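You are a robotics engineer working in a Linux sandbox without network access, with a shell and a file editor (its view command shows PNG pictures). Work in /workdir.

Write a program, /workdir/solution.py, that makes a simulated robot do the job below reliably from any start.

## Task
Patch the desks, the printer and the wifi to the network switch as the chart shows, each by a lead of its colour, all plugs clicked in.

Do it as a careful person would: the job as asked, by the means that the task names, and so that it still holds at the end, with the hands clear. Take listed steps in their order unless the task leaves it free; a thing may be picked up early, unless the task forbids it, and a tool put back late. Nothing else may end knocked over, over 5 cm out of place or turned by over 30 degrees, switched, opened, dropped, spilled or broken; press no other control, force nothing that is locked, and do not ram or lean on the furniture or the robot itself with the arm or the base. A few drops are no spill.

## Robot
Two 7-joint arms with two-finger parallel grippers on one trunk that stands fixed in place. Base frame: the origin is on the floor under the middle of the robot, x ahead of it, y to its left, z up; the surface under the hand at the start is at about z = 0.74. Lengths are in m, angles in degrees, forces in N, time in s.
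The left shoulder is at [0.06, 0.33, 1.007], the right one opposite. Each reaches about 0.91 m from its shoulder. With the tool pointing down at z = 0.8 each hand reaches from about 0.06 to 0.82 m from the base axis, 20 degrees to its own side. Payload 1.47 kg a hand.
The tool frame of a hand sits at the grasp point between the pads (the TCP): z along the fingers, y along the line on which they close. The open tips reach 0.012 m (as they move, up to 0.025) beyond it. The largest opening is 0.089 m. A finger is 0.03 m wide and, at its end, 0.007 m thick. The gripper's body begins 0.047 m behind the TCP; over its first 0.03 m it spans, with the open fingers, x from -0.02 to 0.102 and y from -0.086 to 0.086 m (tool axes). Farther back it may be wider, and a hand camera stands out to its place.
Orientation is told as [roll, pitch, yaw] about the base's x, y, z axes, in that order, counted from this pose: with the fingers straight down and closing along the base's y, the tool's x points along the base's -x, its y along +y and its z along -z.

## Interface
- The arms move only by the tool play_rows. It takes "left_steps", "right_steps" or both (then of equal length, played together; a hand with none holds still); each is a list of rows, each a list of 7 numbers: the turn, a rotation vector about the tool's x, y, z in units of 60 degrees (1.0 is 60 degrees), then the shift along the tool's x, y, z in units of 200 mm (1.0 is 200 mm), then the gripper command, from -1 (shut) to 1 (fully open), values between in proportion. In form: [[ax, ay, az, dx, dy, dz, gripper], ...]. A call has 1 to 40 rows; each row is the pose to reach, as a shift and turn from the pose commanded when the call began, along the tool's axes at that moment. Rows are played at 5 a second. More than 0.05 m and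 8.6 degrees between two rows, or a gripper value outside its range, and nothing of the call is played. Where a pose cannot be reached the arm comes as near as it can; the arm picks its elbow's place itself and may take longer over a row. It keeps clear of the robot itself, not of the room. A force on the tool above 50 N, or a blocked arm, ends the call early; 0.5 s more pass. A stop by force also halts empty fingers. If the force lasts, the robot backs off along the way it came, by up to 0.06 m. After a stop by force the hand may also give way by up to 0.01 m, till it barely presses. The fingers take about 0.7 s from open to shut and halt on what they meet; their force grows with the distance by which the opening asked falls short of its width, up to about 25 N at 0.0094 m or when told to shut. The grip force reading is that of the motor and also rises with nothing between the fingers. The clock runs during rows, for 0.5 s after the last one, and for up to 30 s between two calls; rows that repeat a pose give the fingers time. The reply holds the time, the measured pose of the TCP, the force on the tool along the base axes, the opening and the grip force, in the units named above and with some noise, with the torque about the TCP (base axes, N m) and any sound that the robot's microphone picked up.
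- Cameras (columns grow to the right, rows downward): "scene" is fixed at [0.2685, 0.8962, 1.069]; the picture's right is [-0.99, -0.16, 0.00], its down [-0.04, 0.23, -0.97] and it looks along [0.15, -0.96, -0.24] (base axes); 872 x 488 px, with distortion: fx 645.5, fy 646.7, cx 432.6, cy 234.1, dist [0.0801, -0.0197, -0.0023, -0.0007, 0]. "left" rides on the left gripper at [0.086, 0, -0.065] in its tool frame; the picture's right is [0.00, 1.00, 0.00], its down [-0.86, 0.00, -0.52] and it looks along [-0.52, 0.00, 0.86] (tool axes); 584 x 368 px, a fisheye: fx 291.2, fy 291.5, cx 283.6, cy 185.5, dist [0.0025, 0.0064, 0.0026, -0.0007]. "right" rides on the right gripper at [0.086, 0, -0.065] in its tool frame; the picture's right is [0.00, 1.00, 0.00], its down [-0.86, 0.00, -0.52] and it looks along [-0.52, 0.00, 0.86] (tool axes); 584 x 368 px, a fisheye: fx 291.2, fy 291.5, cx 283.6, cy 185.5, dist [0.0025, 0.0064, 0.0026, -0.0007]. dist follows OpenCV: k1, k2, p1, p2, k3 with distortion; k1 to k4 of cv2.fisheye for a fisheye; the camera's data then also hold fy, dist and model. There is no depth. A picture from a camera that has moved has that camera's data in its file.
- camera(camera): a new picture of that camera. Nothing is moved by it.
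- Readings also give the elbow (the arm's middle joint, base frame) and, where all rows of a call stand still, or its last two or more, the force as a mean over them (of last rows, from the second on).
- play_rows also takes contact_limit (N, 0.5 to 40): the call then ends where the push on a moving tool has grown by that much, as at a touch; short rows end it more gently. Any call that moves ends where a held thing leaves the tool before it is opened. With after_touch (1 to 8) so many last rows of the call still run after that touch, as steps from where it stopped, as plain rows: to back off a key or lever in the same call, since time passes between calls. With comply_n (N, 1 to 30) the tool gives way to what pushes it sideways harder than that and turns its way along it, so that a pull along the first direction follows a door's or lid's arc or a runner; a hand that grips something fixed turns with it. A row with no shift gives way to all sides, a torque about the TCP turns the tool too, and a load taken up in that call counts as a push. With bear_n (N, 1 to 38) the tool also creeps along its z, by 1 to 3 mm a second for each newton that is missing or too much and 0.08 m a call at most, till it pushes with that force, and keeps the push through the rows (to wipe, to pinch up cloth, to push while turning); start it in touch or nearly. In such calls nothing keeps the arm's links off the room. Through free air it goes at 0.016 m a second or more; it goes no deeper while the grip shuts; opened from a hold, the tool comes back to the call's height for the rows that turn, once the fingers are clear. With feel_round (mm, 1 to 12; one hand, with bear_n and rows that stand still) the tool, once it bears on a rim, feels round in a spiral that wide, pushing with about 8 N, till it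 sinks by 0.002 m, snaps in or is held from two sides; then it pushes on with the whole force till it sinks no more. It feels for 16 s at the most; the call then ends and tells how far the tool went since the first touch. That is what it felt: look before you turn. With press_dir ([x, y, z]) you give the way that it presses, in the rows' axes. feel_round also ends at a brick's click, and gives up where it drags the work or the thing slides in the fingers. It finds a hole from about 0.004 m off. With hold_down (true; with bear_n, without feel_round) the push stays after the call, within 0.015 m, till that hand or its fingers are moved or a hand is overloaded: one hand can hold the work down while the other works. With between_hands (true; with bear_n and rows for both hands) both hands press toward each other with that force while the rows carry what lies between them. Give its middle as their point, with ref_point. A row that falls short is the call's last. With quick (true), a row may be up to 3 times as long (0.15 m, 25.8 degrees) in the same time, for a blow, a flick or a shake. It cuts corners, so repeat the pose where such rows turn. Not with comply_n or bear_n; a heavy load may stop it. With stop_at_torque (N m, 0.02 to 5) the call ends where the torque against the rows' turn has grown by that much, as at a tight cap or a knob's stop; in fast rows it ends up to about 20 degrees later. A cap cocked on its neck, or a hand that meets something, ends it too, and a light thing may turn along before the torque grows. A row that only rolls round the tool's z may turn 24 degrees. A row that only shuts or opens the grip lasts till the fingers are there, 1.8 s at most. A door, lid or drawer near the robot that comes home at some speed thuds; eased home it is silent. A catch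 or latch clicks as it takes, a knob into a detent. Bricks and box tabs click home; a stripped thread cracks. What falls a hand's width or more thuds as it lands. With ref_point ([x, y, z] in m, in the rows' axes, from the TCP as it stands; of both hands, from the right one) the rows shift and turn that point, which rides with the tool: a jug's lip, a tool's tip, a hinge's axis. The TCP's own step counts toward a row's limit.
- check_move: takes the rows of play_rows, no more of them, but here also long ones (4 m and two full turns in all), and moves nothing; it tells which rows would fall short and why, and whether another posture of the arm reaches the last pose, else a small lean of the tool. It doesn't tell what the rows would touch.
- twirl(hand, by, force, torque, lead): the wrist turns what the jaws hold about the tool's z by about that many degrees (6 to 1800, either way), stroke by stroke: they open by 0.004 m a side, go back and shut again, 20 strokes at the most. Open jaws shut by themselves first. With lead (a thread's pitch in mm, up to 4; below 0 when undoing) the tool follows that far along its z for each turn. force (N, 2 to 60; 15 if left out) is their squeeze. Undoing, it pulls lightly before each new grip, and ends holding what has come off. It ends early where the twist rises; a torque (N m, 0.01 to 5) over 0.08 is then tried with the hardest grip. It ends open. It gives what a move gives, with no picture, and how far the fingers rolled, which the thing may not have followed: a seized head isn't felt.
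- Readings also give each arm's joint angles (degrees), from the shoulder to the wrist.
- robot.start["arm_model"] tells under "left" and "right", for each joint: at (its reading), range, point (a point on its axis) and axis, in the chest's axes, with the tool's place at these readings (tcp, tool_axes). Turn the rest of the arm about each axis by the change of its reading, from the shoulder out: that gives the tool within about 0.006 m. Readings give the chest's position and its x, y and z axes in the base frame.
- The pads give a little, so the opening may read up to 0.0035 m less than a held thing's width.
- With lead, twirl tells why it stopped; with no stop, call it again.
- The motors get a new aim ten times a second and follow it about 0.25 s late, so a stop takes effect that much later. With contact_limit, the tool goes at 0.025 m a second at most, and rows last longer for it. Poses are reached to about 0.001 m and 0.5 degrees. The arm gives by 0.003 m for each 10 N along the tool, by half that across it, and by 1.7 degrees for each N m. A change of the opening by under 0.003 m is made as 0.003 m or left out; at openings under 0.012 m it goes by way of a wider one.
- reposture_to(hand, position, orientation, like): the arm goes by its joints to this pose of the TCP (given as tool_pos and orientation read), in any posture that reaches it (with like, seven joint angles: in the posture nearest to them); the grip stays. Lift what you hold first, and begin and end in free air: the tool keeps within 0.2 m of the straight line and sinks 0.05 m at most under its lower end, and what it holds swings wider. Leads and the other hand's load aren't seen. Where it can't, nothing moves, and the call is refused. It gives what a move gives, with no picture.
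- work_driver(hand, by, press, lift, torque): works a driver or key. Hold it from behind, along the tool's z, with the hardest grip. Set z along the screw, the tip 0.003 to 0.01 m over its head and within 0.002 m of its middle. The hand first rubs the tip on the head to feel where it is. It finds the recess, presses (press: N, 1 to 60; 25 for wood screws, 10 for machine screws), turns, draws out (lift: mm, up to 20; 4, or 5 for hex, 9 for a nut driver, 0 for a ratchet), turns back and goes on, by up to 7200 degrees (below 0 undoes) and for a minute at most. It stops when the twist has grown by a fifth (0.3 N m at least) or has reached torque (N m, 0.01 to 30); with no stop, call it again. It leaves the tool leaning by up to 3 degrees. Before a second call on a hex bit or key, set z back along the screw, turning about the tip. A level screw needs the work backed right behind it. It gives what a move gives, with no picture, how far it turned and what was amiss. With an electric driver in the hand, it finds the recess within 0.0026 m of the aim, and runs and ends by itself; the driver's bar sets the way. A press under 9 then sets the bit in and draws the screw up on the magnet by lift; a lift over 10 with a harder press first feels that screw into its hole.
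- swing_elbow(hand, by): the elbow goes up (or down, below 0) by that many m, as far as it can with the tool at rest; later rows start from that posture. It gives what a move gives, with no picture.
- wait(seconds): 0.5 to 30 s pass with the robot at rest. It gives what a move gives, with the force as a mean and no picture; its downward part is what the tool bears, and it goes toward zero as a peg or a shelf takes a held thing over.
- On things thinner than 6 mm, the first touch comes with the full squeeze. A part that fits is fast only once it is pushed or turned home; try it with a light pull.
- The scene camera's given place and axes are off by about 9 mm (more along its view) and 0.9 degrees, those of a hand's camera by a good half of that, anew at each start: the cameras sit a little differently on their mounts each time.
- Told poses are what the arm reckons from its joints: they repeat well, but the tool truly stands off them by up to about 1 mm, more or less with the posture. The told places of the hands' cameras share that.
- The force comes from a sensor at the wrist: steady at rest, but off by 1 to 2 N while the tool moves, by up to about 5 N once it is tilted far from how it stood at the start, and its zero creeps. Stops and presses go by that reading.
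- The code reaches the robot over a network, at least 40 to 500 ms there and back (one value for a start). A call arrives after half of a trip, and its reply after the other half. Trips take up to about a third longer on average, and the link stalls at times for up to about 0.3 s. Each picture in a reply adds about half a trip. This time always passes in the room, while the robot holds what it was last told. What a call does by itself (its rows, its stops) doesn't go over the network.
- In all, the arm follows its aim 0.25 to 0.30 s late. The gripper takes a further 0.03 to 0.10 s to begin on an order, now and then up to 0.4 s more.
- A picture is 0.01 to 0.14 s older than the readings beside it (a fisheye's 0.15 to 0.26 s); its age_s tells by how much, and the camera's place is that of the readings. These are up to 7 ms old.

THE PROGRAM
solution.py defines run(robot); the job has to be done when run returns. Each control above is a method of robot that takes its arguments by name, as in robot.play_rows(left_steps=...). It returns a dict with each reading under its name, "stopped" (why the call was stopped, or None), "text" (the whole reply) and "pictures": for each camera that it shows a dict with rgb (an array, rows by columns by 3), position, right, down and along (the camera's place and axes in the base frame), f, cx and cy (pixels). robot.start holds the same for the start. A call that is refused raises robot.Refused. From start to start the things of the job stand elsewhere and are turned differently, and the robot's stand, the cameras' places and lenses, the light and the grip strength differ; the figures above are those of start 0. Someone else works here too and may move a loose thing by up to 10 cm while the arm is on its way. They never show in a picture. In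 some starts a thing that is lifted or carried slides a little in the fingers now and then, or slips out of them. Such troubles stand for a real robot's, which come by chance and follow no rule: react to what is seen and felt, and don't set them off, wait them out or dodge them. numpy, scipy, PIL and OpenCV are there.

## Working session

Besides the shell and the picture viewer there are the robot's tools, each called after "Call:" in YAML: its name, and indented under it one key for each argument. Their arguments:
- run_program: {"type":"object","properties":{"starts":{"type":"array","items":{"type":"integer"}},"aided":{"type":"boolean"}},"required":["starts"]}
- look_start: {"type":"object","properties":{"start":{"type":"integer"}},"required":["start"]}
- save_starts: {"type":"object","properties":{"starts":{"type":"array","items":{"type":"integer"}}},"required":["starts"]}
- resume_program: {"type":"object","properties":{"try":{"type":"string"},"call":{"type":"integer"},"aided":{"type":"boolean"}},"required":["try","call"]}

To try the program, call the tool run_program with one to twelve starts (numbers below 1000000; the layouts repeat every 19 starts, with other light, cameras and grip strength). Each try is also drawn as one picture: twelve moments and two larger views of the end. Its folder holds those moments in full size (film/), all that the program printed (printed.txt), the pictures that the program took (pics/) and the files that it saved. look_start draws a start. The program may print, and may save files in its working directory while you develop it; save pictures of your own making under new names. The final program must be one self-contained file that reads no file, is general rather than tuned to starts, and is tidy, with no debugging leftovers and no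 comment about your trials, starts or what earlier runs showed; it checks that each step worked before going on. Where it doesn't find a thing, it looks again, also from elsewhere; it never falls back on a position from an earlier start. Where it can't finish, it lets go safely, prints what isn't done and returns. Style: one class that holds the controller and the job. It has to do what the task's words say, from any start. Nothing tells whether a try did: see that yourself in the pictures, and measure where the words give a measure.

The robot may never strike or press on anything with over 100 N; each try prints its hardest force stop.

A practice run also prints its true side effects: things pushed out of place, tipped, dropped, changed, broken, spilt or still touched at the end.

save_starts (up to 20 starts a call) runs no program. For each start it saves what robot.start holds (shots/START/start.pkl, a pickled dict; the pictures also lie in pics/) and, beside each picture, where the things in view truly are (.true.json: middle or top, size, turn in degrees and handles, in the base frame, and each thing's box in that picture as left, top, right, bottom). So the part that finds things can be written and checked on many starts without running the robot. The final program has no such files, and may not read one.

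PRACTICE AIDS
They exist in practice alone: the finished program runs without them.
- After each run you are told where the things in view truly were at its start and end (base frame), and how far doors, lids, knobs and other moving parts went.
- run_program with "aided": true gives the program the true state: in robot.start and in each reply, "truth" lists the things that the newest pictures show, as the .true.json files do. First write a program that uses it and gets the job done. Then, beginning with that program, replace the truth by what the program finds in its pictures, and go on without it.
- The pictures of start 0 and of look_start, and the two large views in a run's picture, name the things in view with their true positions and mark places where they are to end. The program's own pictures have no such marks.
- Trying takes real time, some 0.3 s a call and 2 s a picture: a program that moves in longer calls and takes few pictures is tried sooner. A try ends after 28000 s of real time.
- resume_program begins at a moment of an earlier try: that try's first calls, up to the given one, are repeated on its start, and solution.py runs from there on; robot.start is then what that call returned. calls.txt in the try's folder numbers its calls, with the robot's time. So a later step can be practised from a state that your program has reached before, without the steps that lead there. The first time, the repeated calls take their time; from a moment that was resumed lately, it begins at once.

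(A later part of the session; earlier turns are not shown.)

```bash
cd /workdir; cat sm.py; cat st.sh; cat mp.py; cat rp.py; cat t21.py; nproc; free -g; ls; python3 sm.py 019_9; python3 sm.py 019_2
```

```text
import sys,re
# sm.py run[:a:b]  one line per step
for arg in sys.argv[1:]:
    r,*rg=arg.split(':'); T=open('/workdir/runs/'+r.replace('_','_start')+'/out.txt').read(); print('#####',r)
    S=T.split('== step ')[1:]
    if rg: S=S[int(rg[0] or 0):int(rg[1]) if len(rg)>1 and rg[1] else None]
    for s in S:
        k=s.split()[0]; o=[k,'s'+re.search(r'seated=(\d+)',s)[1]]
        o+=['miss:'+c[0] for c in re.findall(r'pairs (\w+) False',s)]
        n=0
        for l in s.split('\n'):
            if m:=re.search(r"PATCH (\w)\w+ \{'panel': (\d)",l): o.append('PATCH'+m[1].upper()+m[2])
            if m:=re.search(r'DRAG (\w+) (\w)\w+ \{hold=\{hand=(\w)\w+ pose=\[(\S+) (\S+).*index=(\d+).*\[(\S+) (\S+) \S+ \S+ \S+ (\S+)\]\) cost=(\S{3})',l): o.append(f'{m[1]}{m[2].upper()} {m[3]}k{m[6]}({float(m[4]):.2f},{float(m[5]):.2f})>({float(m[7]):.2f},{float(m[8]):.2f},{float(m[9]):.0f})c{m[10]}')
            if m:=re.search(r'> pick B \{hand=(\w).* flip=(\S+).*colour=\d pose=\[(\S+) (\S+) (\S+) \S+ \S+ (\S+)\]',l): o.append(m[1].upper()+('F' if m[2]!='0' else '')+f'({float(m[3]):.2f},{float(m[4]):.2f},z{float(m[5])*1000-740:.0f},h{float(m[6]):.0f})')
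            if m:=re.search(r'< take (\S+)',l): o.append(f'w{float(m[1])*1000:.1f}')
            if m:=re.search(r'< (pick|push_home|insert|present|advance) False',l): o.append('NO'+m[1])
            if m:=re.search(r'< find_partner \(B, (None|.*?pose=\[(\S+) (\S+) \S+ \S+ \S+ (\S+)\])',l): o.append('NOpartner' if m[1]=='None' else f'fp({float(m[2]):.2f},{float(m[3]):.2f},h{float(m[4]):.0f})')
            if '> push [' in l: n+=1
            if '< push_home' in l and n>1: o.append(f'x{n}')
            if '< insert' in l: n=0
            if '< insert True' in l: o.append('ok')
            if m:=re.search(r'> (unplug|lay_aside|rescue)',l): o.append(m[1].upper())
            if 'left the tool' in l: o.append('SLIP')
            elif 'stopped' in l and 'as much as' not in l: o.append('STOP['+l.split('stopped')[1][:70]+']')
            elif 'stopped' in l and 'cl=3' not in l: o.append('snag')
            if m:=re.search(r'heard: (\w+)',l):
                if m[1]!='snap': o.append(m[1].upper())
            if 'out of reach' in l or 'could not' in l: o.append('SHORT')
            if 'REFUSED' in l or 'leant' in l: o.append(l[-90:])
            if 'Error' in l or l.startswith('END'): o.append(l[:80])
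        print(' '.join(o))
#!/bin/bash
# st.sh run step [grep-from] [lines]
awk "/^== step $2 /,/^== step $(($2+1)) /" runs/${1/_/_start}/out.txt | grep -A${4:-400} -m1 -- "${3:-==}" | sed 's/; the commanded.*//; s/stopped in row/STOP/; s/the force on the tool changed by as much as was asked/F/; s/^ *//; s/, /,/g; s/cl=None //' | if [ -z "$J" ]; then sed 's/ J=\[[^]]*\] ez=[0-9.]*//'; else cat; fi | cut -c1-230
import sys,cv2,numpy as np,glob
# mp.py cols scale run:step,step ... -> tmp/a.png
cols=int(sys.argv[1]); sc=float(sys.argv[2]); ims=[]
for a in sys.argv[3:]:
    r,st=a.split(':'); r=r.replace('_','_start') if 'start' not in r else r
    fs=sorted(glob.glob(f'/workdir/runs/{r}/map*.png'))
    for k in st.split(','):
        if '-' in k[1:]: a_,b_=k.split('-'); sel=fs[int(a_):int(b_)+1]
        else: sel=[fs[int(k)]]
        ims+=[cv2.resize(cv2.imread(f),None,fx=sc,fy=sc,interpolation=cv2.INTER_AREA) for f in sel]
ims=[np.pad(i,((0,2),(0,2),(0,0)),constant_values=90) for i in ims]
while len(ims)%cols: ims.append(ims[0]*0)
cv2.imwrite('/workdir/tmp/a.png',np.vstack([np.hstack(ims[k:k+cols]) for k in range(0,len(ims),cols)]))
import subprocess; subprocess.run('cat /workdir/src/[a-z]_*.py > /workdir/tmp/dev.py',shell=True)
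exec(open('/workdir/tmp/dev.py').read())
import json,glob
def tile(ims,cols,name='/workdir/tmp/a.png'):
    H=max(i.shape[0] for i in ims); W=max(i.shape[1] for i in ims)
    ims=[np.pad(i,((0,H+2-i.shape[0]),(0,W+2-i.shape[1]),(0,0)),constant_values=90) for i in ims]
    while len(ims)%cols: ims.append(ims[0]*0)
    cv2.imwrite(name,np.vstack([np.hstack(ims[k:k+cols]) for k in range(0,len(ims),cols)]))
def rdir(r): return '/workdir/runs/'+(r if 'start' in r else r.replace('_','_start'))
def pics(r,hand): return sorted(glob.glob(f'{rdir(r)}/pics/*_{hand}.png'))
def rdpic(f):
    d=json.load(open(f[:-3]+'json')); d['rgb']=cv2.imread(f)[:,:,::-1]; return d
def rgb_of(r,e):
    if 'png' in e: return cv2.imdecode(e['png'],1)
    for f in pics(r,e['hand']):
        if np.allclose(json.load(open(f[:-3]+'json'))['position'],e['pic']['position'],atol=6e-5) and abs(json.load(open(f[:-3]+'json'))['age_s']-e['pic']['age_s'])<1e-3: return rdpic(f)['rgb']
def load(r,step):
    D=pickle.load(open(f'{rdir(r)}/step{step:02d}.pkl','rb')); st=D['state']
    p=Dev.__new__(Dev); p.tried=[]; p.in_hand=None; vars(p).update(st); p.opening=dict.fromkeys(HANDS,0.014); p.plugs=[]; p.marks=[]; V=[]
    for e in D['shots']:
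        v=make_view({**e['pic'],'rgb':rgb_of(r,e)},p.mounts[e['hand']]); v.hand=e['hand']; v.opening=e['opening']; v.n=e['n']
        V.append(add_layers(v,p.boxes,p.middle,e['tool']))
    return p,V
exec(open('/workdir/rp.py').read())
# t21.py cols run:step ... : plan offline
ims=[]
for a in sys.argv[2:]:
    r,k=a.split(':'); p,V=load(r,int(k)); t=time.time(); print('###',a)
    p.flush=lambda:None
    B=p.map_from(V[:10]); p.bench=B
    Patcher.patch_lead=lambda *a:None; Patcher.drag=lambda *a:None; p.unplug=lambda j:print('UNPLUG')
    p.advance(B); print('time',round(time.time()-t,1))
    ims.append(cv2.resize(draw(B,p.plugs,p.marks,title=a),None,fx=0.62,fy=0.62,interpolation=cv2.INTER_AREA))
tile(ims,int(sys.argv[1]))
2
               total        used        free      shared  buff/cache   available
Mem:               3           0           3           0           0           3
Swap:              0           0           0
__pycache__
build.sh
data
e1.py
e2.py
e3.py
e4.py
e5.py
e6.py
eb.py
ed.py
ex.py
fk.py
geo.py
ih.py
ih2.py
ih3.py
ih4.py
ih5.py
ins.py
lib0.py
lib1.py
limit.txt
ls.py
mk.sh
mn.py
mont.py
mp.py
old
pics
ports.py
ports2.py
ps.py
ps2.py
rp.py
runs
sheet.py
shots
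sm.py
solution.py
src
st.sh
start0
t1.py
t10.py
t11.py
t12.py
t13.py
t14.py
t15.py
t16.py
t17.py
t18.py
t19.py
t2.py
t20.py
t21.py
t3.py
t4.py
t5.py
t6.py
t7.py
t8.py
t9.py
tmp
vz.py
##### 019_9
0 s0 PATCHG4 L(0.59,0.00,z6,h-4) w14.4 fp(0.58,-0.04,h-11) R(0.58,-0.04,z7,h-11) w14.4 ok ok
1 s2 drawB rk29(0.40,-0.09)>(0.33,-0.17,-7)c0.8 w4.4
2 s2 PATCHB0 L(0.51,-0.11,z6,h10) w14.8 fp(0.51,-0.16,h-2) R(0.51,-0.16,z6,h-2) w14.4 ok ok
3 s4 drawR lk31(0.45,0.05)>(0.35,-0.17,1)c1.4 w4.4
4 s4 PATCHR7 R(0.51,-0.12,z7,h-16) w14.4 fp(0.49,-0.06,h-1) L(0.49,-0.06,z7,h-1) w14.8 x2 ok ok
5 s6 drawB lk29(0.33,0.18)>(0.31,-0.02,53)c1.9 w4.4
6 s6 PATCHB2 R(0.44,0.12,z6,h42) w14.4 fp(0.45,0.07,h31) L(0.45,0.07,z6,h31) w14.4 x7 ok ok
7 s8 drawG lk45(0.37,0.23)>(0.33,0.08,228)c1.8 w4.4
8 s8 PATCHG3 R(0.46,0.20,z6,h41) w14.4 fp(0.43,0.24,h52) L(0.43,0.24,z6,h52) w14.4 STOP[ in row 3 (right hand): the force on the tool passed its limit at 80 N] x4 ok snag snag snag snag snag ok
9 s10 SHORT drawY lk43(0.38,0.39)>(0.32,0.08,216)c1.7 w4.4
10 s10 PATCHY6 R(0.46,0.21,z7,h38) w14.4 fp(0.44,0.22,h43) L(0.44,0.22,z8,h43) w14.4 ok snag snag snag ok
11 s12 drawG rk51(0.42,-0.28)>(0.40,-0.07,-232)c1.8 w4.4
12 s12 PATCHG5 L(0.50,-0.17,z6,h-43) w14.4 fp(0.48,-0.19,h-50) R(0.48,-0.19,z6,h-50) w14.4 ok x7 ok
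13 s14 drawB lk43(0.37,0.46)>(0.32,0.09,203)c2.1 w4.4
14 s14 drawB rk47(0.34,0.09)>(0.35,0.06,-123)c2.6 w4.4
15 s14 PATCHB1 R(0.44,0.19,z7,h52) w14.4 fp(0.41,0.21,h62) L(0.41,0.21,z6,h62) w14.8 x3 ok x3 ok
16 s16 SHORT END steps=16 seated=16 t=1595.0 real=3041 cpu=107
##### 019_2
0 s0 PATCHG4 L(0.47,0.19,z6,h20) w14.7 fp(0.48,0.15,h12) R(0.48,0.15,z6,h12) w14.7 ok ok
1 s2 drawB rk43(0.36,0.10)>(0.29,0.22,-201)c1.2 w4.4
2 s2 PATCHB2 R(0.45,0.12,z7,h-24) w14.7 fp(0.46,0.15,h-18) L(0.46,0.15,z6,h-18) w14.5 ok ok
3 s4 PATCHG5 L(0.45,-0.05,z11,h43) w12.0 NOpick LAY_ASIDE
4 s4 shiftG rk3(0.43,-0.08)>(0.41,-0.05,26)c1.8 w4.4
5 s4 PATCHG5 L(0.45,-0.03,z6,h28) w14.5 fp(0.47,-0.09,h23) R(0.47,-0.09,z6,h23) w14.5 ok x11 ok
6 s6 PATCHG3 L(0.49,-0.22,z6,h-3) w14.5 fp(0.49,-0.26,h-12) R(0.49,-0.26,z6,h-12) w14.5 x9 ok ok
7 s8 drawR lk43(0.32,0.01)>(0.29,-0.20,200)c2.1 w4.4
8 s8 PATCHY6 R(0.48,0.23,z6,h20) w14.7 fp(0.47,0.27,h27) L(0.47,0.27,z6,h27) w14.7 ok x2 ok
9 s10 drawB lk19(0.29,0.35)>(0.32,0.09,254)c2.6 w4.4
10 s10 shiftB lk3(0.34,0.19)>(0.29,0.20,74)c0.1 w4.4
11 s10 PATCHB0 R(0.38,0.21,z7,h62) w14.5 fp(0.31,0.24,h76) L(0.31,0.24,z6,h76) w14.5 x2 ok ok
12 s12 PATCHB1 L(0.42,-0.19,z7,h-37) w14.5 NOpartner NOpartner LAY_ASIDE
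13 s12 shiftB rk9(0.36,-0.05)>(0.33,-0.09,-35)c0.6 w4.4
14 s12 miss:r PATCHB1 L(0.42,-0.09,z7,h-33) w14.5 fp(0.39,-0.13,h-46) R(0.39,-0.13,z6,h-46) w14.7 ok ok
15 s14 miss:r NOadvance
16 s14 miss:r NOadvance
17 s14 miss:r NOadvance
18 s14 drawR lk41(0.29,0.02)>(0.25,0.06,133)c2.4 w4.4
19 s14 shiftR rk3(0.37,-0.03)>(0.31,-0.08,-63)c0.2 w3.9
20 s14 PATCHR7 L(0.37,-0.09,z7,h-43) w14.5 fp(0.34,-0.07,h-70) R(0.34,-0.07,z6,h-70) w14.5 ok x3 ok
21 s16 END steps=21 seated=16 t=1884.1 real=3357 cpu=128
```

```bash
cd /workdir; python3 sm.py 019_1 019_4 019_6 019_7; J=1 ./st.sh 019_9 8 "find_partner" 24
```

```text
##### 019_1
0 s0 STOP[ in row 7 (right hand): the force on the tool passed its limit at 169 ] PATCHG4 R(0.56,0.01,z6,h8) w14.3 fp(0.55,0.04,h12) L(0.55,0.04,z6,h12) w14.3 ok ok
1 s2 STOP[ in row 7 (right hand): the force on the tool passed its limit at 68 N] drawR lk27(0.37,0.09)>(0.34,-0.09,33)c2.1 w4.3
2 s2 PATCHR7 L(0.45,0.06,z6,h43) w14.3 fp(0.48,0.03,h32) R(0.48,0.03,z7,h32) w14.9 ok x2 ok
3 s4 STOP[ in row 7 (right hand): the force on the tool passed its limit at 64 N] SHORT SHORT PATCHG5 L(0.55,-0.17,z6,h18) SHORT NOpick LAY_ASIDE
4 s4 STOP[ in row 7 (right hand): the force on the tool passed its limit at 79 N] drawB lk29(0.34,0.23)>(0.19,0.06,40)c1.6 w4.3
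5 s4 STOP[ in row 8 (right hand): the force on the tool passed its limit at 65 N] drawG lk29(0.35,0.20)>(0.31,0.07,68)c1.3 w4.3
6 s4 STOP[ in row 7 (right hand): the force on the tool passed its limit at 74 N] PATCHG5 R(0.48,0.16,z6,h42) w14.9 fp(0.42,0.23,h60) L(0.42,0.23,z6,h60) w14.3 ok NOpush_home x3 NOinsert LAY_ASIDE
7 s5 STOP[ in row 7 (right hand): the force on the tool passed its limit at 66 N] PATCHG5 L(0.41,0.16,z8,h96) w14.3 ok
8 s6 drawY lk43(0.37,0.40)>(0.30,0.10,222)c1.8 w4.3
9 s6 STOP[ in row 7 (right hand): the force on the tool passed its limit at 83 N] shiftY lk3(0.39,0.22)>(0.36,0.25,49)c0.0 w4.3
10 s6 STOP[ in row 7 (right hand): the force on the tool passed its limit at 70 N] PATCHY6 R(0.44,0.23,z7,h38) w14.3 fp(0.39,0.28,h49) L(0.39,0.28,z8,h49) w14.9 ok x2 ok
11 s8 PATCHG3 L(0.55,-0.17,z6,h19) w14.3 STOP[ in row 6 (right hand): the force on the tool passed its limit at 50 N] STOP[ in row 2 (right hand): the force on the tool passed its limit at 50 N] STOP[ in row 3 (right hand): the force on the tool passed its limit at 57 N] STOP[ in row 3 (right hand): the force on the tool passed its limit at 71 N] fp(0.56,-0.20,h13) R(0.56,-0.20,z7,h13) STOP[ in row 2 (right hand): the force on the tool passed its limit at 72 N] NOpick STOP[ in row 2 (right hand): the force on the tool passed its limit at 74 N] STOP[ in row 2 (right hand): the force on the tool passed its limit at 65 N] STOP[ in row 3 (right hand): the force on the tool passed its limit at 65 N] STOP[ in row 4 (right hand): the force on the tool passed its limit at 65 N] fp(0.56,-0.20,h8) R(0.56,-0.20,z7,h8) STOP[ in row 2 (right hand): the force on the tool passed its limit at 53 N] NOpick STOP[ in row 7 (right hand): the force on the tool passed its limit at 63 N] LAY_ASIDE
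12 s8 STOP[ in row 8 (right hand): the force on the tool passed its limit at 72 N] STOP[ in row 7 (right hand): the force on the tool passed its limit at 77 N] PATCHG3 L(0.46,-0.08,z6,h45) w14.3 STOP[ in row 6 (right hand): the force on the tool passed its limit at 50 N] STOP[ in row 2 (right hand): the force on the tool passed its limit at 50 N] fp(0.54,-0.20,h14) R(0.54,-0.20,z6,h14) w14.9 ok ok
13 s10 SHORT STOP[ in row 7 (right hand): the force on the tool passed its limit at 76 N] drawB lk41(0.52,-0.11)>(0.38,-0.11,161)c0.8 w4.3
14 s10 STOP[ in row 7 (right hand): the force on the tool passed its limit at 67 N] drawB lk41(0.38,-0.11)>(0.35,-0.05,145)c0.8 w4.3
15 s10 STOP[ in row 7 (right hand): the force on the tool passed its limit at 169 ] PATCHB2 L(0.49,-0.09,z6,h33) w14.3 STOP[ in row 9 (right hand): the force on the tool passed its limit at 75 N] STOP[ in row 3 (right hand): the force on the tool passed its limit at 57 N] fp(0.50,-0.12,h22) R(0.50,-0.12,z6,h22) NOpick fp(0.50,-0.12,h19) R(0.50,-0.12,z6,h19) w14.3 ok STOP[ in row 3 (right hand): the arm was blocked (forearm on something outs] arm was blocked (forearm on something outside); the commanded pose is now the measured one 74, -72, -109, 68, -61, 84, -124] ez=1.08 the right forearm leant on something, up to 43 N STOP[ in row 3 (right hand): the arm was blocked (forearm on something outs] arm was blocked (forearm on something outside); the commanded pose is now the measured one 74, -72, -106, 72, -71, 85, -118] ez=1.08 the right forearm leant on something, up to 43 N STOP[ in row 2 (right hand): the arm was blocked (forearm on something outs] SHORT arm was blocked (forearm on something outside); the commanded pose is now the measured one STOP[ in row 3 (right hand): the arm was blocked (forearm on something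 outs] SHORT arm was blocked (forearm on something outside); the commanded pose is now the measured one STOP[ in row 4 (right hand): the arm was blocked (forearm on something outs] SHORT arm was blocked (forearm on something outside); the commanded pose is now the measured one 64, -70, -106, 91, -82, 71, -107] ez=1.09 the right forearm leant on something, up to 15 N 68, -72, -103, 77, -71, 81, -118] ez=1.08 the right forearm leant on something, up to 33 N STOP[ in row 3 (right hand): the arm was blocked (forearm on something outs] arm was blocked (forearm on something outside); the commanded pose is now the measured one 69, -72, -104, 77, -70, 81, -118] ez=1.08 the right forearm leant on something, up to 39 N STOP[ in row 3 (right hand): the arm was blocked (forearm on something outs] arm was blocked (forearm on something outside); the commanded pose is now the measured one STOP[ in row 4 (right hand): the arm was blocked (forearm on something outs] arm was blocked (forearm on something outside); the commanded pose is now the measured one STOP[ in row 5 (right hand): the arm was blocked (forearm on something outs] arm was blocked (forearm on something outside); the commanded pose is now the measured one 68, -73, -104, 77, -71, 80, -118] ez=1.08 the right forearm leant on something, up to 52 N STOP[ in row 2 (right hand): the arm was blocked (forearm on something outs] arm was blocked (forearm on something outside); the commanded pose is now the measured one 68, -73, -104, 77, -71, 80, -118] ez=1.08 the right forearm leant on something, up to 51 N STOP[ in row 2 (right hand): the arm was blocked (forearm on something outs] arm was blocked (forearm on something outside); the commanded pose is now the measured one STOP[ in row 4 (right hand): the arm was blocked (forearm on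 something outs] arm was blocked (forearm on something outside); the commanded pose is now the measured one STOP[ in row 6 (right hand): the arm was blocked (forearm on something outs] arm was blocked (forearm on something outside); the commanded pose is now the measured one STOP[ in row 4 (right hand): the arm was blocked (forearm on something outs] arm was blocked (forearm on something outside); the commanded pose is now the measured one STOP[ in row 3 (right hand): the arm was blocked (forearm on something outs] arm was blocked (forearm on something outside); the commanded pose is now the measured one STOP[ in row 5 (right hand): the arm was blocked (forearm on something outs] arm was blocked (forearm on something outside); the commanded pose is now the measured one NOpush_home x18 68, -69, -101, 78, -67, 85, -118] ez=1.10 the right forearm leant on something, up to 15 N NOinsert LAY_ASIDE SHORT STOP[ in row 13 (right hand): the arm was blocked (forearm on something out] arm was blocked (forearm on something outside); the commanded pose is now the measured one [176, -77, -93, 95, -78, 86, -44] ez=1.07 the right forearm leant on something, up to 25 N [176, -77, -93, 95, -78, 86, -44] ez=1.07 the right forearm leant on something, up to 10 N SHORT ulder); short by 0.018 m and 0.0 degrees) the right forearm leant on something, up to 10 N [176, -77, -93, 95, -78, 86, -44] ez=1.07 the right forearm leant on something, up to 10 N SHORT oulder); short by 0.018 m and 0.0 degrees) the right forearm leant on something, up to 9 N
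16 s11 SHORT ulder); short by 0.036 m and 0.0 degrees) the right forearm leant on something, up to 10 N PATCHB2 R(0.44,0.12,z12,h-42) w15.2 x8 ok
17 s12 SHORT drawB lk29(0.45,0.48)>(0.29,0.06,72)c2.4 w4.3
18 s12 shiftB lk5(0.34,0.18)>(0.30,0.20,75)c2.5 w0.0
19 s12 shiftB lk13(0.32,0.13)>(0.33,0.13,59)c3.7 w4.3
20 s12 miss:b drawB rk45(0.28,0.06)>(0.37,-0.16,-156)c4.5 w0.0
21 s12 drawB rk29(0.29,0.04)>(0.43,-0.16,-130)c3.2 w0.0
22 s12 drawB rk29(0.28,0.04)>(0.43,-0.16,-142)c4.3 w0.0
23 s12 miss:b SHORT SHORT NOadvance
24 s12 miss:b NOadvance
25 s12 SHORT drawB rk51(0.27,0.06)>(0.40,-0.14,-137)c4.8 w0.0
26 s12     if s.step >= int(open('/workdir/limit.txt').read()): raise KeyError('limit') KeyError: 'limit' END steps=26 seated=12 t=1944.4 real=3481 cpu=148
##### 019_4
0 s0 PATCHG4 R(0.55,0.16,z6,h5) w14.8 fp(0.55,0.20,h10) L(0.55,0.20,z6,h10) w14.5 ok ok
1 s2 drawB rk43(0.41,-0.14)>(0.34,-0.09,-189)c0.8 w4.4
2 s2 PATCHB0 L(0.52,-0.13,z7,h-9) w14.5 fp(0.51,-0.16,h-18) R(0.51,-0.16,z7,h-18) w14.5 ok ok
3 s4 drawB lk29(0.41,0.10)>(0.31,-0.05,54)c2.2 w4.4
4 s4 shiftB lk13(0.35,0.02)>(0.31,0.04,50)c1.3 w4.4
5 s4 shiftB lk5(0.36,0.07)>(0.38,0.04,63)c0.4 w4.4
6 s4 shiftB lk3(0.36,0.09)>(0.33,0.10,57)c0.1 w4.4
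7 s4 drawG lk27(0.37,-0.03)>(0.33,-0.17,34)c1.4 w4.4
8 s4 PATCHG3 L(0.48,-0.08,z8,h33) w14.5 fp(0.49,-0.11,h26) R(0.49,-0.11,z6,h26) w14.8 ok x2 ok
9 s6 drawR lk41(0.42,-0.04)>(0.33,-0.20,195)c1.3 w4.4
10 s6 PATCHR7 L(0.47,-0.10,z7,h51) w14.5 fp(0.48,-0.12,h41) RF(0.48,-0.12,z7,h41) w14.5 ok x2 ok
11 s8 PATCHY6 R(0.45,0.23,z7,h8) w14.5 fp(0.44,0.26,h15) L(0.44,0.26,z7,h15) w14.5 ok x2 ok
12 s10 drawG rk27(0.47,-0.28)>(0.35,-0.07,-27)c1.3 w4.4
13 s10 PATCHG5 L(0.51,-0.16,z7,h-27) w14.5 fp(0.50,-0.18,h-29) R(0.50,-0.18,z8,h-29) w14.5 ok ok
14 s12 drawB lk41(0.48,0.45)>(0.34,0.05,202)c1.5 w4.4
15 s12 drawB lk29(0.34,0.05)>(0.32,0.03,28)c2.1 w4.1
16 s12 drawB lk27(0.33,0.04)>(0.31,0.36,109)c2.6 w4.1
17 s12 PATCHB2 LF(0.44,0.23,z6,h-59) w14.5 fp(0.38,0.20,h-70) R(0.38,0.20,z6,h-70) w14.5 ok ok
18 s14 drawB rk29(0.30,-0.06)>(0.35,-0.26,-132)c2.7 w4.1
19 s14 PATCHB1 L(0.43,-0.08,z7,h51) w14.5 fp(0.46,-0.11,h49) RF(0.46,-0.11,z6,h49) w14.5 x3 ok NOpush_home x18 NOinsert LAY_ASIDE
20 s15 PATCHB1 R(0.40,0.05,z6,h-103) w14.5 x2 ok
21 s16 SHORT END steps=21 seated=16 t=2107.6 real=3633 cpu=134
##### 019_6
0 s0 PATCHG4 R(0.50,0.17,z6,h10) w14.4 fp(0.49,0.21,h16) L(0.49,0.21,z6,h16) w14.8 ok ok
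1 s2 drawB lk27(0.35,0.08)>(0.32,-0.03,51)c1.2 w4.3
2 s2 PATCHB2 R(0.45,0.10,z6,h40) w14.8 fp(0.45,0.04,h30) fp(0.45,0.03,h34) LAY_ASIDE
3 s2 PATCHB2 R(0.47,-0.07,z6,h10) w14.4 fp(0.44,0.03,h31) fp(0.44,0.03,h31) LAY_ASIDE
4 s2 PATCHB2 R(0.46,-0.10,z6,h-2) w14.8 fp(0.44,0.03,h31) fp(0.44,0.03,h31) LAY_ASIDE
5 s2 PATCHB2 R(0.45,-0.12,z7,h-12) w14.8 fp(0.44,0.03,h30) fp(0.44,0.03,h31) LAY_ASIDE
6 s2 PATCHB2 R(0.44,-0.12,z7,h-15) w14.8 fp(0.44,0.03,h30) L(0.44,0.03,z6,h30) w14.8 ok x4 ok
7 s4 drawR rk27(0.44,-0.04)>(0.32,0.25,-54)c2.3 w4.3
8 s4 shiftR rk3(0.43,0.16)>(0.46,0.20,-37)c0.2 w4.3
9 s4 PATCHR7 R(0.44,0.12,z6,h-47) w14.4 fp(0.49,0.18,h-30) L(0.49,0.18,z7,h-30) w14.8 NOpush_home x18 NOinsert LAY_ASIDE
10 s4 PATCHR7 L(0.39,0.17,z7,h50) w14.8 fp(0.39,-0.12,h-60) R(0.39,-0.12,z10,h-60) w18.8 NOpick LAY_ASIDE
11 s4 drawR rk15(0.31,-0.04)>(0.33,0.17,-94)c3.8 w4.3
12 s4 drawR lk43(0.45,0.22)>(0.36,0.26,132)c1.7 w4.3
13 s4 PATCHR7 LF(0.50,0.14,z6,h-40) w14.4 fp(0.36,0.06,h-79) R(0.36,0.06,z7,h-79) w14.4 ok ok
14 s6 drawG rk27(0.41,-0.13)>(0.33,0.06,-40)c3.3 w4.3
15 s6 shiftG rk7(0.39,-0.07)>(0.36,-0.09,-47)c0.3 w4.1
16 s6 PATCHG5 L(0.46,-0.07,z8,h-18) w14.4 fp(0.41,-0.13,h-34) R(0.41,-0.13,z7,h-34) w14.4 ok ok
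17 s8 drawG rk29(0.34,-0.18)>(0.35,-0.05,-35)c1.1 w4.3
18 s8 drawG rk29(0.35,-0.04)>(0.34,0.03,-49)c1.6 w4.3
19 s8 PATCHG3 L(0.46,-0.12,z7,h-49) w14.4 fp(0.40,-0.15,h-62) R(0.40,-0.15,z7,h-62) w14.8 x2 ok ok
20 s10 drawB rk23(0.51,-0.15)>(0.36,-0.10,-24)c1.3 w4.3
21 s10 PATCHB0 L(0.52,-0.18,z6,h31) w14.8 fp(0.49,-0.08,h24) fp(0.49,-0.08,h20) LAY_ASIDE
22 s10 drawB lk37(0.39,0.03)>(0.35,-0.23,59)c2.2 w4.3
23 s10 shiftB lk3(0.49,-0.14)>(0.43,-0.09,113)c1.0 w4.3
24 s10 drawB rk43(0.43,-0.24)>(0.35,-0.27,-119)c1.5 w4.1
25 s10 drawB rk29(0.35,-0.28)>(0.37,-0.29,-136)c2.8 w4.3
26 s10     if s.step >= int(open('/workdir/limit.txt').read()): raise KeyError('limit') KeyError: 'limit' END steps=26 seated=10 t=2519.6 real=4187 cpu=201
##### 019_7
0 s0 PATCHG4 R(0.47,0.22,z7,h-14) w14.4 fp(0.47,0.25,h-10) L(0.47,0.25,z7,h-10) w14.4 ok ok
1 s2 drawY lk45(0.37,0.35)>(0.28,0.15,202)c1.4 w4.3
2 s2 PATCHY6 R(0.45,0.20,z7,h31) w14.4 fp(0.43,0.23,h36) L(0.43,0.23,z6,h36) w14.4 snag ok ok
3 s4 drawB lk39(0.49,0.37)>(0.38,0.28,21)c0.9 w4.3
4 s4 drawB lk29(0.31,0.31)>(0.27,0.10,59)c1.2 w4.3
5 s4 miss:b PATCHB0 R(0.42,0.22,z7,h52) w14.4 fp(0.38,0.26,h57) L(0.38,0.26,z6,h57) w14.4 ok ok
6 s6 drawB rk29(0.33,-0.09)>(0.30,-0.26,11)c1.1 w4.3
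7 s6 miss:b PATCHB2 L(0.44,-0.12,z6,h12) w14.4 fp(0.46,-0.18,h2) R(0.46,-0.18,z6,h2) w14.4 ok ok
8 s8 drawG lk27(0.30,0.00)>(0.27,-0.20,45)c1.7 w4.3
9 s8 PATCHG3 RF(0.42,-0.09,z8,h47) w14.4 fp(0.40,-0.08,h48) L(0.40,-0.08,z6,h48) w14.8 x2 ok x3 ok
10 s10 drawR lk35(0.38,0.06)>(0.28,-0.22,166)c2.8 w4.3
11 s10 PATCHR7 R(0.45,-0.16,z6,h-18) w14.4 fp(0.40,-0.06,h11) L(0.40,-0.06,z7,h11) w14.4 x3 ok x2 ok
12 s12 drawG rk29(0.42,-0.27)>(0.31,-0.09,-26)c1.1 w4.3
13 s12 PATCHG5 L(0.48,-0.17,z7,h-25) w14.4 fp(0.45,-0.21,h-36) R(0.45,-0.21,z6,h-36) w14.4 x7 ok x6 ok
14 s14 NOadvance
15 s14 NOadvance
16 s14 NOadvance
17 s14 NOadvance
18 s14 NOadvance
19 s14 NOadvance
20 s14 END steps=20 seated=14 t=1543.5 real=2895 cpu=117
< find_partner (B,{colour=1 pose=[0.4288 0.2354 0.7465 0.0 4.4 52.1] score=0.8428})
> pick B {hand=left flip=0 pose=[0.4236 0.2287 0.7670 0.0 0.0 52.1] opening=0.0280 back=0.0085 depth=0.0040 cost=0.0062} {colour=1 pose=[0.4288 0.2354 0.7465 0.0 4.4 52.1] score=0.8428}
#509 t=818.0 l n=7 p=[0.4226,0.2286,0.8448] o=[-0.1,0.2,52.2] F=[-0.6,-0.7,0.4] w=0.0283 J=[-56,-18,72,145,26,44,-132] ez=1.29
#511 t=819.0 l n=1 p=[0.4253,0.2286,0.8299] o=[0.4,0.1,54.1] F=[-0.6,-0.5,0.3] w=0.0283 J=[-61,-15,78,145,22,40,-127] ez=1.29
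> take left [0.4244 0.2281 0.7665 0.0 0.0 54.1] 
#512 t=822.8 l n=16 cl=3 p=[0.4245,0.228,0.7666] o=[-0.1,-0.2,54.1] F=[-0.5,-0.7,0.1] w=0.0283 J=[-97,-17,117,147,32,29,-134] ez=1.28
#513 t=823.7 l n=1 p=[0.4244,0.228,0.7666] o=[-0.1,-0.2,54.1] F=[-0.7,-0.7,0.2] w=0.0144 J=[-97,-17,117,147,32,29,-134] ez=1.28
< take 0.0144
< pick True
#514 t=828.6 l n=6 cl=4 p=[0.4245,0.2278,0.8757] o=[-0.1,-0.2,54.0] F=[-0.8,-0.7,0.0] w=0.0144 J=[-48,-21,63,143,25,50,-130] ez=1.29
#514 t=828.6 r n=6 cl=4 p=[0.4962,0.0839,0.8751] o=[20.0,0.1,23.8] F=[0.0,-0.7,-0.8] w=0.0144 J=[11,31,32,99,5,49,-169] ez=1.24
#515 t=833.0 l n=5 cl=4 p=[0.4241,0.2282,0.9696] o=[-0.1,-0.3,54.1] F=[-0.6,-0.8,0.1] w=0.0144 J=[-44,-30,52,134,25,68,-132] ez=1.28
#515 t=833.0 r n=5 cl=4 p=[0.4961,0.0835,0.9701] o=[20.0,0.1,23.9] F=[-0.1,-0.6,-1.0] w=0.0144 J=[9,25,34,91,6,62,-167] ez=1.25
#516 t=835.2 l n=8 p=[0.4523,0.249,0.9697] o=[-0.1,-0.2,-0.1] F=[-0.7,-0.9,0.1] w=0.0144 J=[-20,-15,29,130,8,63,-176] ez=1.30
#516 t=835.2 r n=8 p=[0.453,0.0353,0.9702] o=[-0.2,0.0,-0.1] F=[-0.2,-0.9,-0.8] w=0.0144 J=[18,14,28,100,-7,67,-132] ez=1.28
#517 t=842.9 l n=9 cl=4 p=[0.5881,0.249,0.8546] o=[-0.1,-0.1,0.0] F=[-0.6,-0.6,0.0] w=0.0144 J=[-17,22,28,111,-13,50,-162] ez=1.26
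#517 t=842.9 r n=9 cl=4 p=[0.589,0.0356,0.8541] o=[-0.1,0.0,-0.1] F=[-0.5,-1.0,-0.7] w=0.0144 J=[19,42,22,78,-17,63,-136] ez=1.19
< present True
#518 t=843.7 r n=1 p=[0.589,0.0358,0.8544] o=[-0.1,0.0,-0.1] F=[-0.6,-1.1,-0.6] w=0.0144 J=[19,42,22,78,-17,63,-136] ez=1.19
#520 t=845.9 r n=2 cl=4 p=[0.6035,0.0353,0.8204] o=[0.2,-0.3,-0.1] F=[-0.8,-0.9,-0.9] w=0.0144 J=[20,47,21,76,-18,60,-137] ez=1.17
#521 t=847.6 r n=6 cl=3 p=[0.603,0.0351,0.7991] o=[0.4,-0.6,0.4] F=[-0.4,-0.7,-0.6] w=0.0144 J=[19,48,21,77,-18,57,-137] ez=1.16
> push [0.0000 0.0000 0.0005 0.0 0.0]
#522 t=848.8 r n=3 p=[0.6091,0.035,0.8013] o=[-0.3,-0.5,-0.1] F=[-0.5,-0.9,-0.8] w=0.0144 J=[20,50,20,74,-19,59,-136] ez=1.16
#523 t=850.0 r n=3 p=[0.6163,0.0361,0.8] o=[-0.2,-0.3,-0.2] F=[-8.6,-2.7,2.0] w=0.0144 J=[20,51,20,72,-19,60,-137] ez=1.15
#524 t=850.8 r n=1 p=[0.6163,0.0362,0.8] o=[-0.4,-0.6,-0.2] F=[-11.6,-2.4,-0.1] w=0.0144 J=[20,51,20,72,-19,60,-137] ez=1.15
```

```bash
cd /workdir; J=1 ./st.sh 019_9 8 "#522" 60
```

```text
#522 t=848.8 r n=3 p=[0.6091,0.035,0.8013] o=[-0.3,-0.5,-0.1] F=[-0.5,-0.9,-0.8] w=0.0144 J=[20,50,20,74,-19,59,-136] ez=1.16
#523 t=850.0 r n=3 p=[0.6163,0.0361,0.8] o=[-0.2,-0.3,-0.2] F=[-8.6,-2.7,2.0] w=0.0144 J=[20,51,20,72,-19,60,-137] ez=1.15
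#524 t=850.8 r n=1 p=[0.6163,0.0362,0.8] o=[-0.4,-0.6,-0.2] F=[-11.6,-2.4,-0.1] w=0.0144 J=[20,51,20,72,-19,60,-137] ez=1.15
#525 t=852.1 r n=4 p=[0.6077,0.0352,0.8002] o=[0.0,-0.4,0.2] F=[-0.2,-0.8,-0.4] w=0.0144 J=[20,49,21,75,-19,58,-137] ez=1.16
< push 0.0039
> push [0.0000 0.0000 0.0030 0.0 0.0]
#526 t=853.1 r n=2 p=[0.6086,0.0353,0.8036] o=[0.0,-0.5,0.2] F=[-0.4,-1.0,-0.6] w=0.0144 J=[20,49,21,75,-19,59,-137] ez=1.16
#527 t=854.3 r n=3 p=[0.6174,0.0356,0.8014] o=[-0.3,-0.2,-0.2] F=[-6.3,-1.4,-1.6] w=0.0144 J=[20,51,20,71,-19,61,-137] ez=1.15
#528 t=855.1 r n=1 p=[0.6174,0.0357,0.8013] o=[-0.4,-0.4,-0.3] F=[-9.6,-1.9,-1.2] w=0.0144 J=[20,51,20,71,-19,61,-137] ez=1.15
#529 t=855.9 r n=1 p=[0.6175,0.0359,0.8013] o=[-0.4,-0.5,-0.5] F=[-16.5,-4.1,0.2] w=0.0144 J=[20,51,20,71,-19,61,-137] ez=1.15
#530 t=857.7 r n=6 p=[0.6089,0.0345,0.8029] o=[0.1,-0.4,-0.2] F=[-0.6,-0.8,-0.6] w=0.0144 J=[20,49,21,75,-19,59,-136] ez=1.16
< push 0.0051
> push [0.0000 0.0000 0.0055 0.0 0.0]
#531 t=858.6 r n=2 p=[0.6078,0.0355,0.8047] o=[0.0,-0.4,-0.2] F=[-0.4,-1.0,-0.6] w=0.0144 J=[20,49,21,75,-19,59,-136] ez=1.16
#532 t=860.0 r n=4 p=[0.6139,0.0367,0.8057] o=[-0.3,-0.2,0.3] F=[-13.8,-4.2,3.1] w=0.0144 J=[20,51,21,72,-19,61,-137] ez=1.16
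#533 t=861.4 r n=4 p=[0.6086,0.0344,0.8056] o=[0.0,-0.8,0.2] F=[-0.9,-1.3,-0.7] w=0.0144 J=[20,49,21,75,-19,59,-137] ez=1.16
< push 0.0015
> push [0.0000 0.0000 0.0030 0.0 6.0]
#534 t=862.4 r n=2 p=[0.6113,0.0357,0.8069] o=[-0.3,5.6,0.2] F=[-0.3,-0.8,-0.7] w=0.0144 J=[20,55,22,63,-16,70,-140] ez=1.14
#535 t=863.6 r n=3 p=[0.619,0.0353,0.8048] o=[0.1,5.7,0.0] F=[-4.2,-0.8,-3.0] w=0.0144 J=[20,57,22,60,-16,71,-141] ez=1.13
#536 t=864.4 r n=1 p=[0.6197,0.0356,0.8048] o=[0.0,5.6,0.2] F=[-9.2,-2.3,-2.6] w=0.0144 J=[20,57,22,60,-16,71,-141] ez=1.13
#537 t=865.1 r n=1 p=[0.6204,0.0358,0.8046] o=[0.0,5.2,0.0] F=[-15.0,-4.8,-0.4] w=0.0144 J=[20,57,22,60,-16,70,-140] ez=1.13
#538 t=865.9 r n=1 p=[0.6218,0.0358,0.8044] o=[-0.1,4.9,0.2] F=[-15.1,-3.3,-2.7] w=0.0144 J=[20,57,22,60,-16,70,-141] ez=1.13
#539 t=866.7 r n=1 p=[0.6219,0.0359,0.8044] o=[-0.3,5.1,0.3] F=[-22.8,-5.6,-0.2] w=0.0144 J=[21,57,22,59,-16,71,-141] ez=1.12
#540 t=867.5 r n=1 p=[0.623,0.0358,0.8044] o=[-0.2,7.2,0.2] F=[-22.8,-4.1,-1.9] w=0.0144 J=[21,60,22,54,-16,75,-142] ez=1.11
#541 t=868.3 r n=1 p=[0.6226,0.0359,0.8018] o=[-0.2,2.7,0.0] F=[-18.1,-2.1,-2.6] w=0.0144 J=[20,55,21,64,-18,66,-139] ez=1.13
#542 t=869.2 r n=2 p=[0.6266,0.0356,0.8034] o=[-0.3,9.5,0.4] F=[-22.5,-2.9,-5.1] w=0.0144 J=[22,65,22,45,-15,81,-144] ez=1.09
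#543 t=870.4 r n=3 p=[0.626,0.0357,0.8021] o=[-0.2,0.5,0.0] F=[-17.0,-1.0,0.2] w=0.0144 J=[21,54,19,66,-17,63,-139] ez=1.14
#544 t=871.8 r n=3 p=[0.6311,0.0359,0.8035] o=[-0.1,8.5,-0.1] F=[-8.2,-2.7,2.7] w=0.0144 J=[23,64,20,45,-14,80,-144] ez=1.09 heard: snap STOP 3 (right hand): the force on the tool passed its limit at 80 N (the readings are from af
< push inf
< push_home True
#545 t=872.6 r n=1 p=[0.6312,0.0359,0.8035] o=[-0.2,8.5,0.0] F=[-10.4,-5.6,5.0] w=0.0144 J=[23,65,20,45,-14,80,-144] ez=1.09
#546 t=874.0 r n=1 p=[0.6312,0.0359,0.8037] o=[-0.2,8.4,0.0] F=[-0.9,-0.8,-0.2] w=0.0203 J=[23,64,20,46,-14,79,-144] ez=1.09
#547 t=876.6 r n=3 cl=4 p=[0.6326,0.0364,0.8536] o=[-0.2,8.5,0.0] F=[-0.4,-1.1,-0.7] w=0.0203 J=[24,64,20,37,-13,88,-144] ez=1.09
inhand a8.8 b20.1 p0.5
< insert True
#548 t=877.4 l n=1 p=[0.5881,0.2491,0.8546] o=[-0.1,0.0,0.0] F=[-0.6,-0.7,0.1] w=0.0144 J=[-17,22,28,111,-13,50,-162] ez=1.26
#550 t=879.6 l n=2 cl=4 p=[0.6038,0.2489,0.8211] o=[-0.1,-0.1,0.0] F=[-0.7,-0.7,0.3] w=0.0144 J=[-15,28,26,108,-16,48,-161] ez=1.24
#551 t=881.4 l n=6 cl=3 p=[0.6036,0.2495,0.8] o=[-0.1,0.0,0.0] F=[-0.4,-0.6,0.4] w=0.0144 J=[-14,30,25,109,-17,45,-160] ez=1.24
> push [0.0000 0.0000 0.0005 0.0 0.0]
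#552 t=882.5 l n=3 p=[0.6091,0.2487,0.8019] o=[-0.1,0.0,0.0] F=[-0.8,-0.8,0.3] w=0.0144 J=[-14,31,25,107,-18,46,-160] ez=1.23
#553 t=883.7 l n=3 p=[0.619,0.2486,0.8009] o=[0.2,-0.1,0.1] F=[-4.4,-1.0,0.7] w=0.0144 J=[-14,32,25,105,-18,47,-160] ez=1.23
#554 t=884.5 l n=1 p=[0.6212,0.2488,0.8011] o=[0.3,0.1,0.1] F=[-5.7,-0.6,0.2] w=0.0144 J=[-13,33,24,104,-18,47,-160] ez=1.23
#555 t=885.3 l n=1 p=[0.6224,0.2484,0.8008] o=[0.5,-0.4,0.2] F=[-9.0,-0.2,1.4] w=0.0144 J=[-13,33,24,104,-19,47,-159] ez=1.23
#556 t=886.1 l n=1 p=[0.6246,0.2485,0.8008] o=[0.5,-0.1,0.2] F=[-10.5,-0.6,0.3] w=0.0144 J=[-13,33,24,103,-18,47,-159] ez=1.22
#557 t=886.8 l n=1 p=[0.6269,0.2485,0.8009] o=[0.5,-0.1,0.2] F=[-10.7,-0.7,0.6] w=0.0144 J=[-13,34,24,102,-19,48,-159] ez=1.22 heard: snap
< push inf
< push_home True
#558 t=887.6 l n=1 p=[0.6271,0.2484,0.8009] o=[0.8,0.0,0.2] F=[-1.6,-0.6,0.8] w=0.0144 J=[-12,34,24,102,-19,48,-159] ez=1.22
#559 t=888.6 l n=1 p=[0.6268,0.2489,0.801] o=[0.8,0.0,0.3] F=[-2.3,0.5,0.8] w=0.0199 J=[-13,34,24,102,-19,48,-159] ez=1.22
#560 t=889.6 l n=3 cl=4 p=[0.6268,0.2489,0.8012] o=[0.8,0.0,0.3] F=[-2.0,0.4,0.4] w=0.0199 J=[-13,34,24,102,-19,48,-159] ez=1.22 STOP 1 (left hand): F
#561 t=890.4 l n=1 p=[0.6268,0.2489,0.8012] o=[0.8,0.0,0.3] F=[-3.0,1.2,0.7] w=0.0199 J=[-13,34,24,102,-19,48,-159] ez=1.22
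#562 t=891.4 l n=3 cl=4 p=[0.6267,0.2488,0.8017] o=[0.9,0.0,0.2] F=[-4.0,1.5,0.9] w=0.0199 J=[-13,34,24,102,-19,48,-159] ez=1.22 STOP 1 (left hand): F
#563 t=892.2 l n=1 p=[0.6267,0.2487,0.8016] o=[0.6,-0.1,0.2] F=[-4.0,1.4,1.6] w=0.0199 J=[-13,34,24,102,-19,48,-159] ez=1.22
#564 t=893.3 l n=1 cl=4 p=[0.6264,0.2498,0.8018] o=[0.5,-0.2,0.3] F=[-3.1,0.7,0.4] w=0.0199 J=[-13,34,24,103,-19,48,-159] ez=1.23 STOP 1 (left hand): F
#565 t=894.1 l n=1 p=[0.6266,0.2487,0.8016] o=[0.5,-0.1,0.2] F=[-5.0,1.4,2.7] w=0.0196 J=[-13,34,24,102,-19,48,-159] ez=1.22
#566 t=895.1 l n=3 cl=4 p=[0.6275,0.2477,0.8027] o=[0.5,-0.2,0.2] F=[-1.3,-0.2,2.0] w=0.0203 J=[-13,34,24,102,-19,48,-159] ez=1.22 STOP 1 (left hand): F
#567 t=895.9 l n=1 p=[0.6271,0.248,0.8023] o=[0.5,-0.3,0.2] F=[-0.9,-1.5,3.9] w=0.0203 J=[-13,34,24,102,-19,48,-159] ez=1.22
#568 t=897.1 l n=1 cl=4 p=[0.6272,0.245,0.802] o=[0.6,-0.1,0.2] F=[-0.8,-0.6,2.7] w=0.0203 J=[-13,34,24,102,-19,48,-159] ez=1.22 STOP 1 (left hand): F
#569 t=897.9 l n=1 p=[0.6263,0.2475,0.8021] o=[0.5,-0.2,0.2] F=[-0.6,-2.1,2.8] w=0.0203 J=[-13,34,25,102,-19,48,-159] ez=1.23
#570 t=900.6 l n=3 cl=4 p=[0.6261,0.2481,0.854] o=[0.5,-0.1,0.2] F=[-0.6,-0.6,0.2] w=0.0203 J=[-14,29,27,101,-16,54,-161] ez=1.24
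```

```bash
cd /workdir; python3 mp.py 3 0.62 019_7:0,3,4,5,6,7,8,12,14
```

```text
(no output)
```

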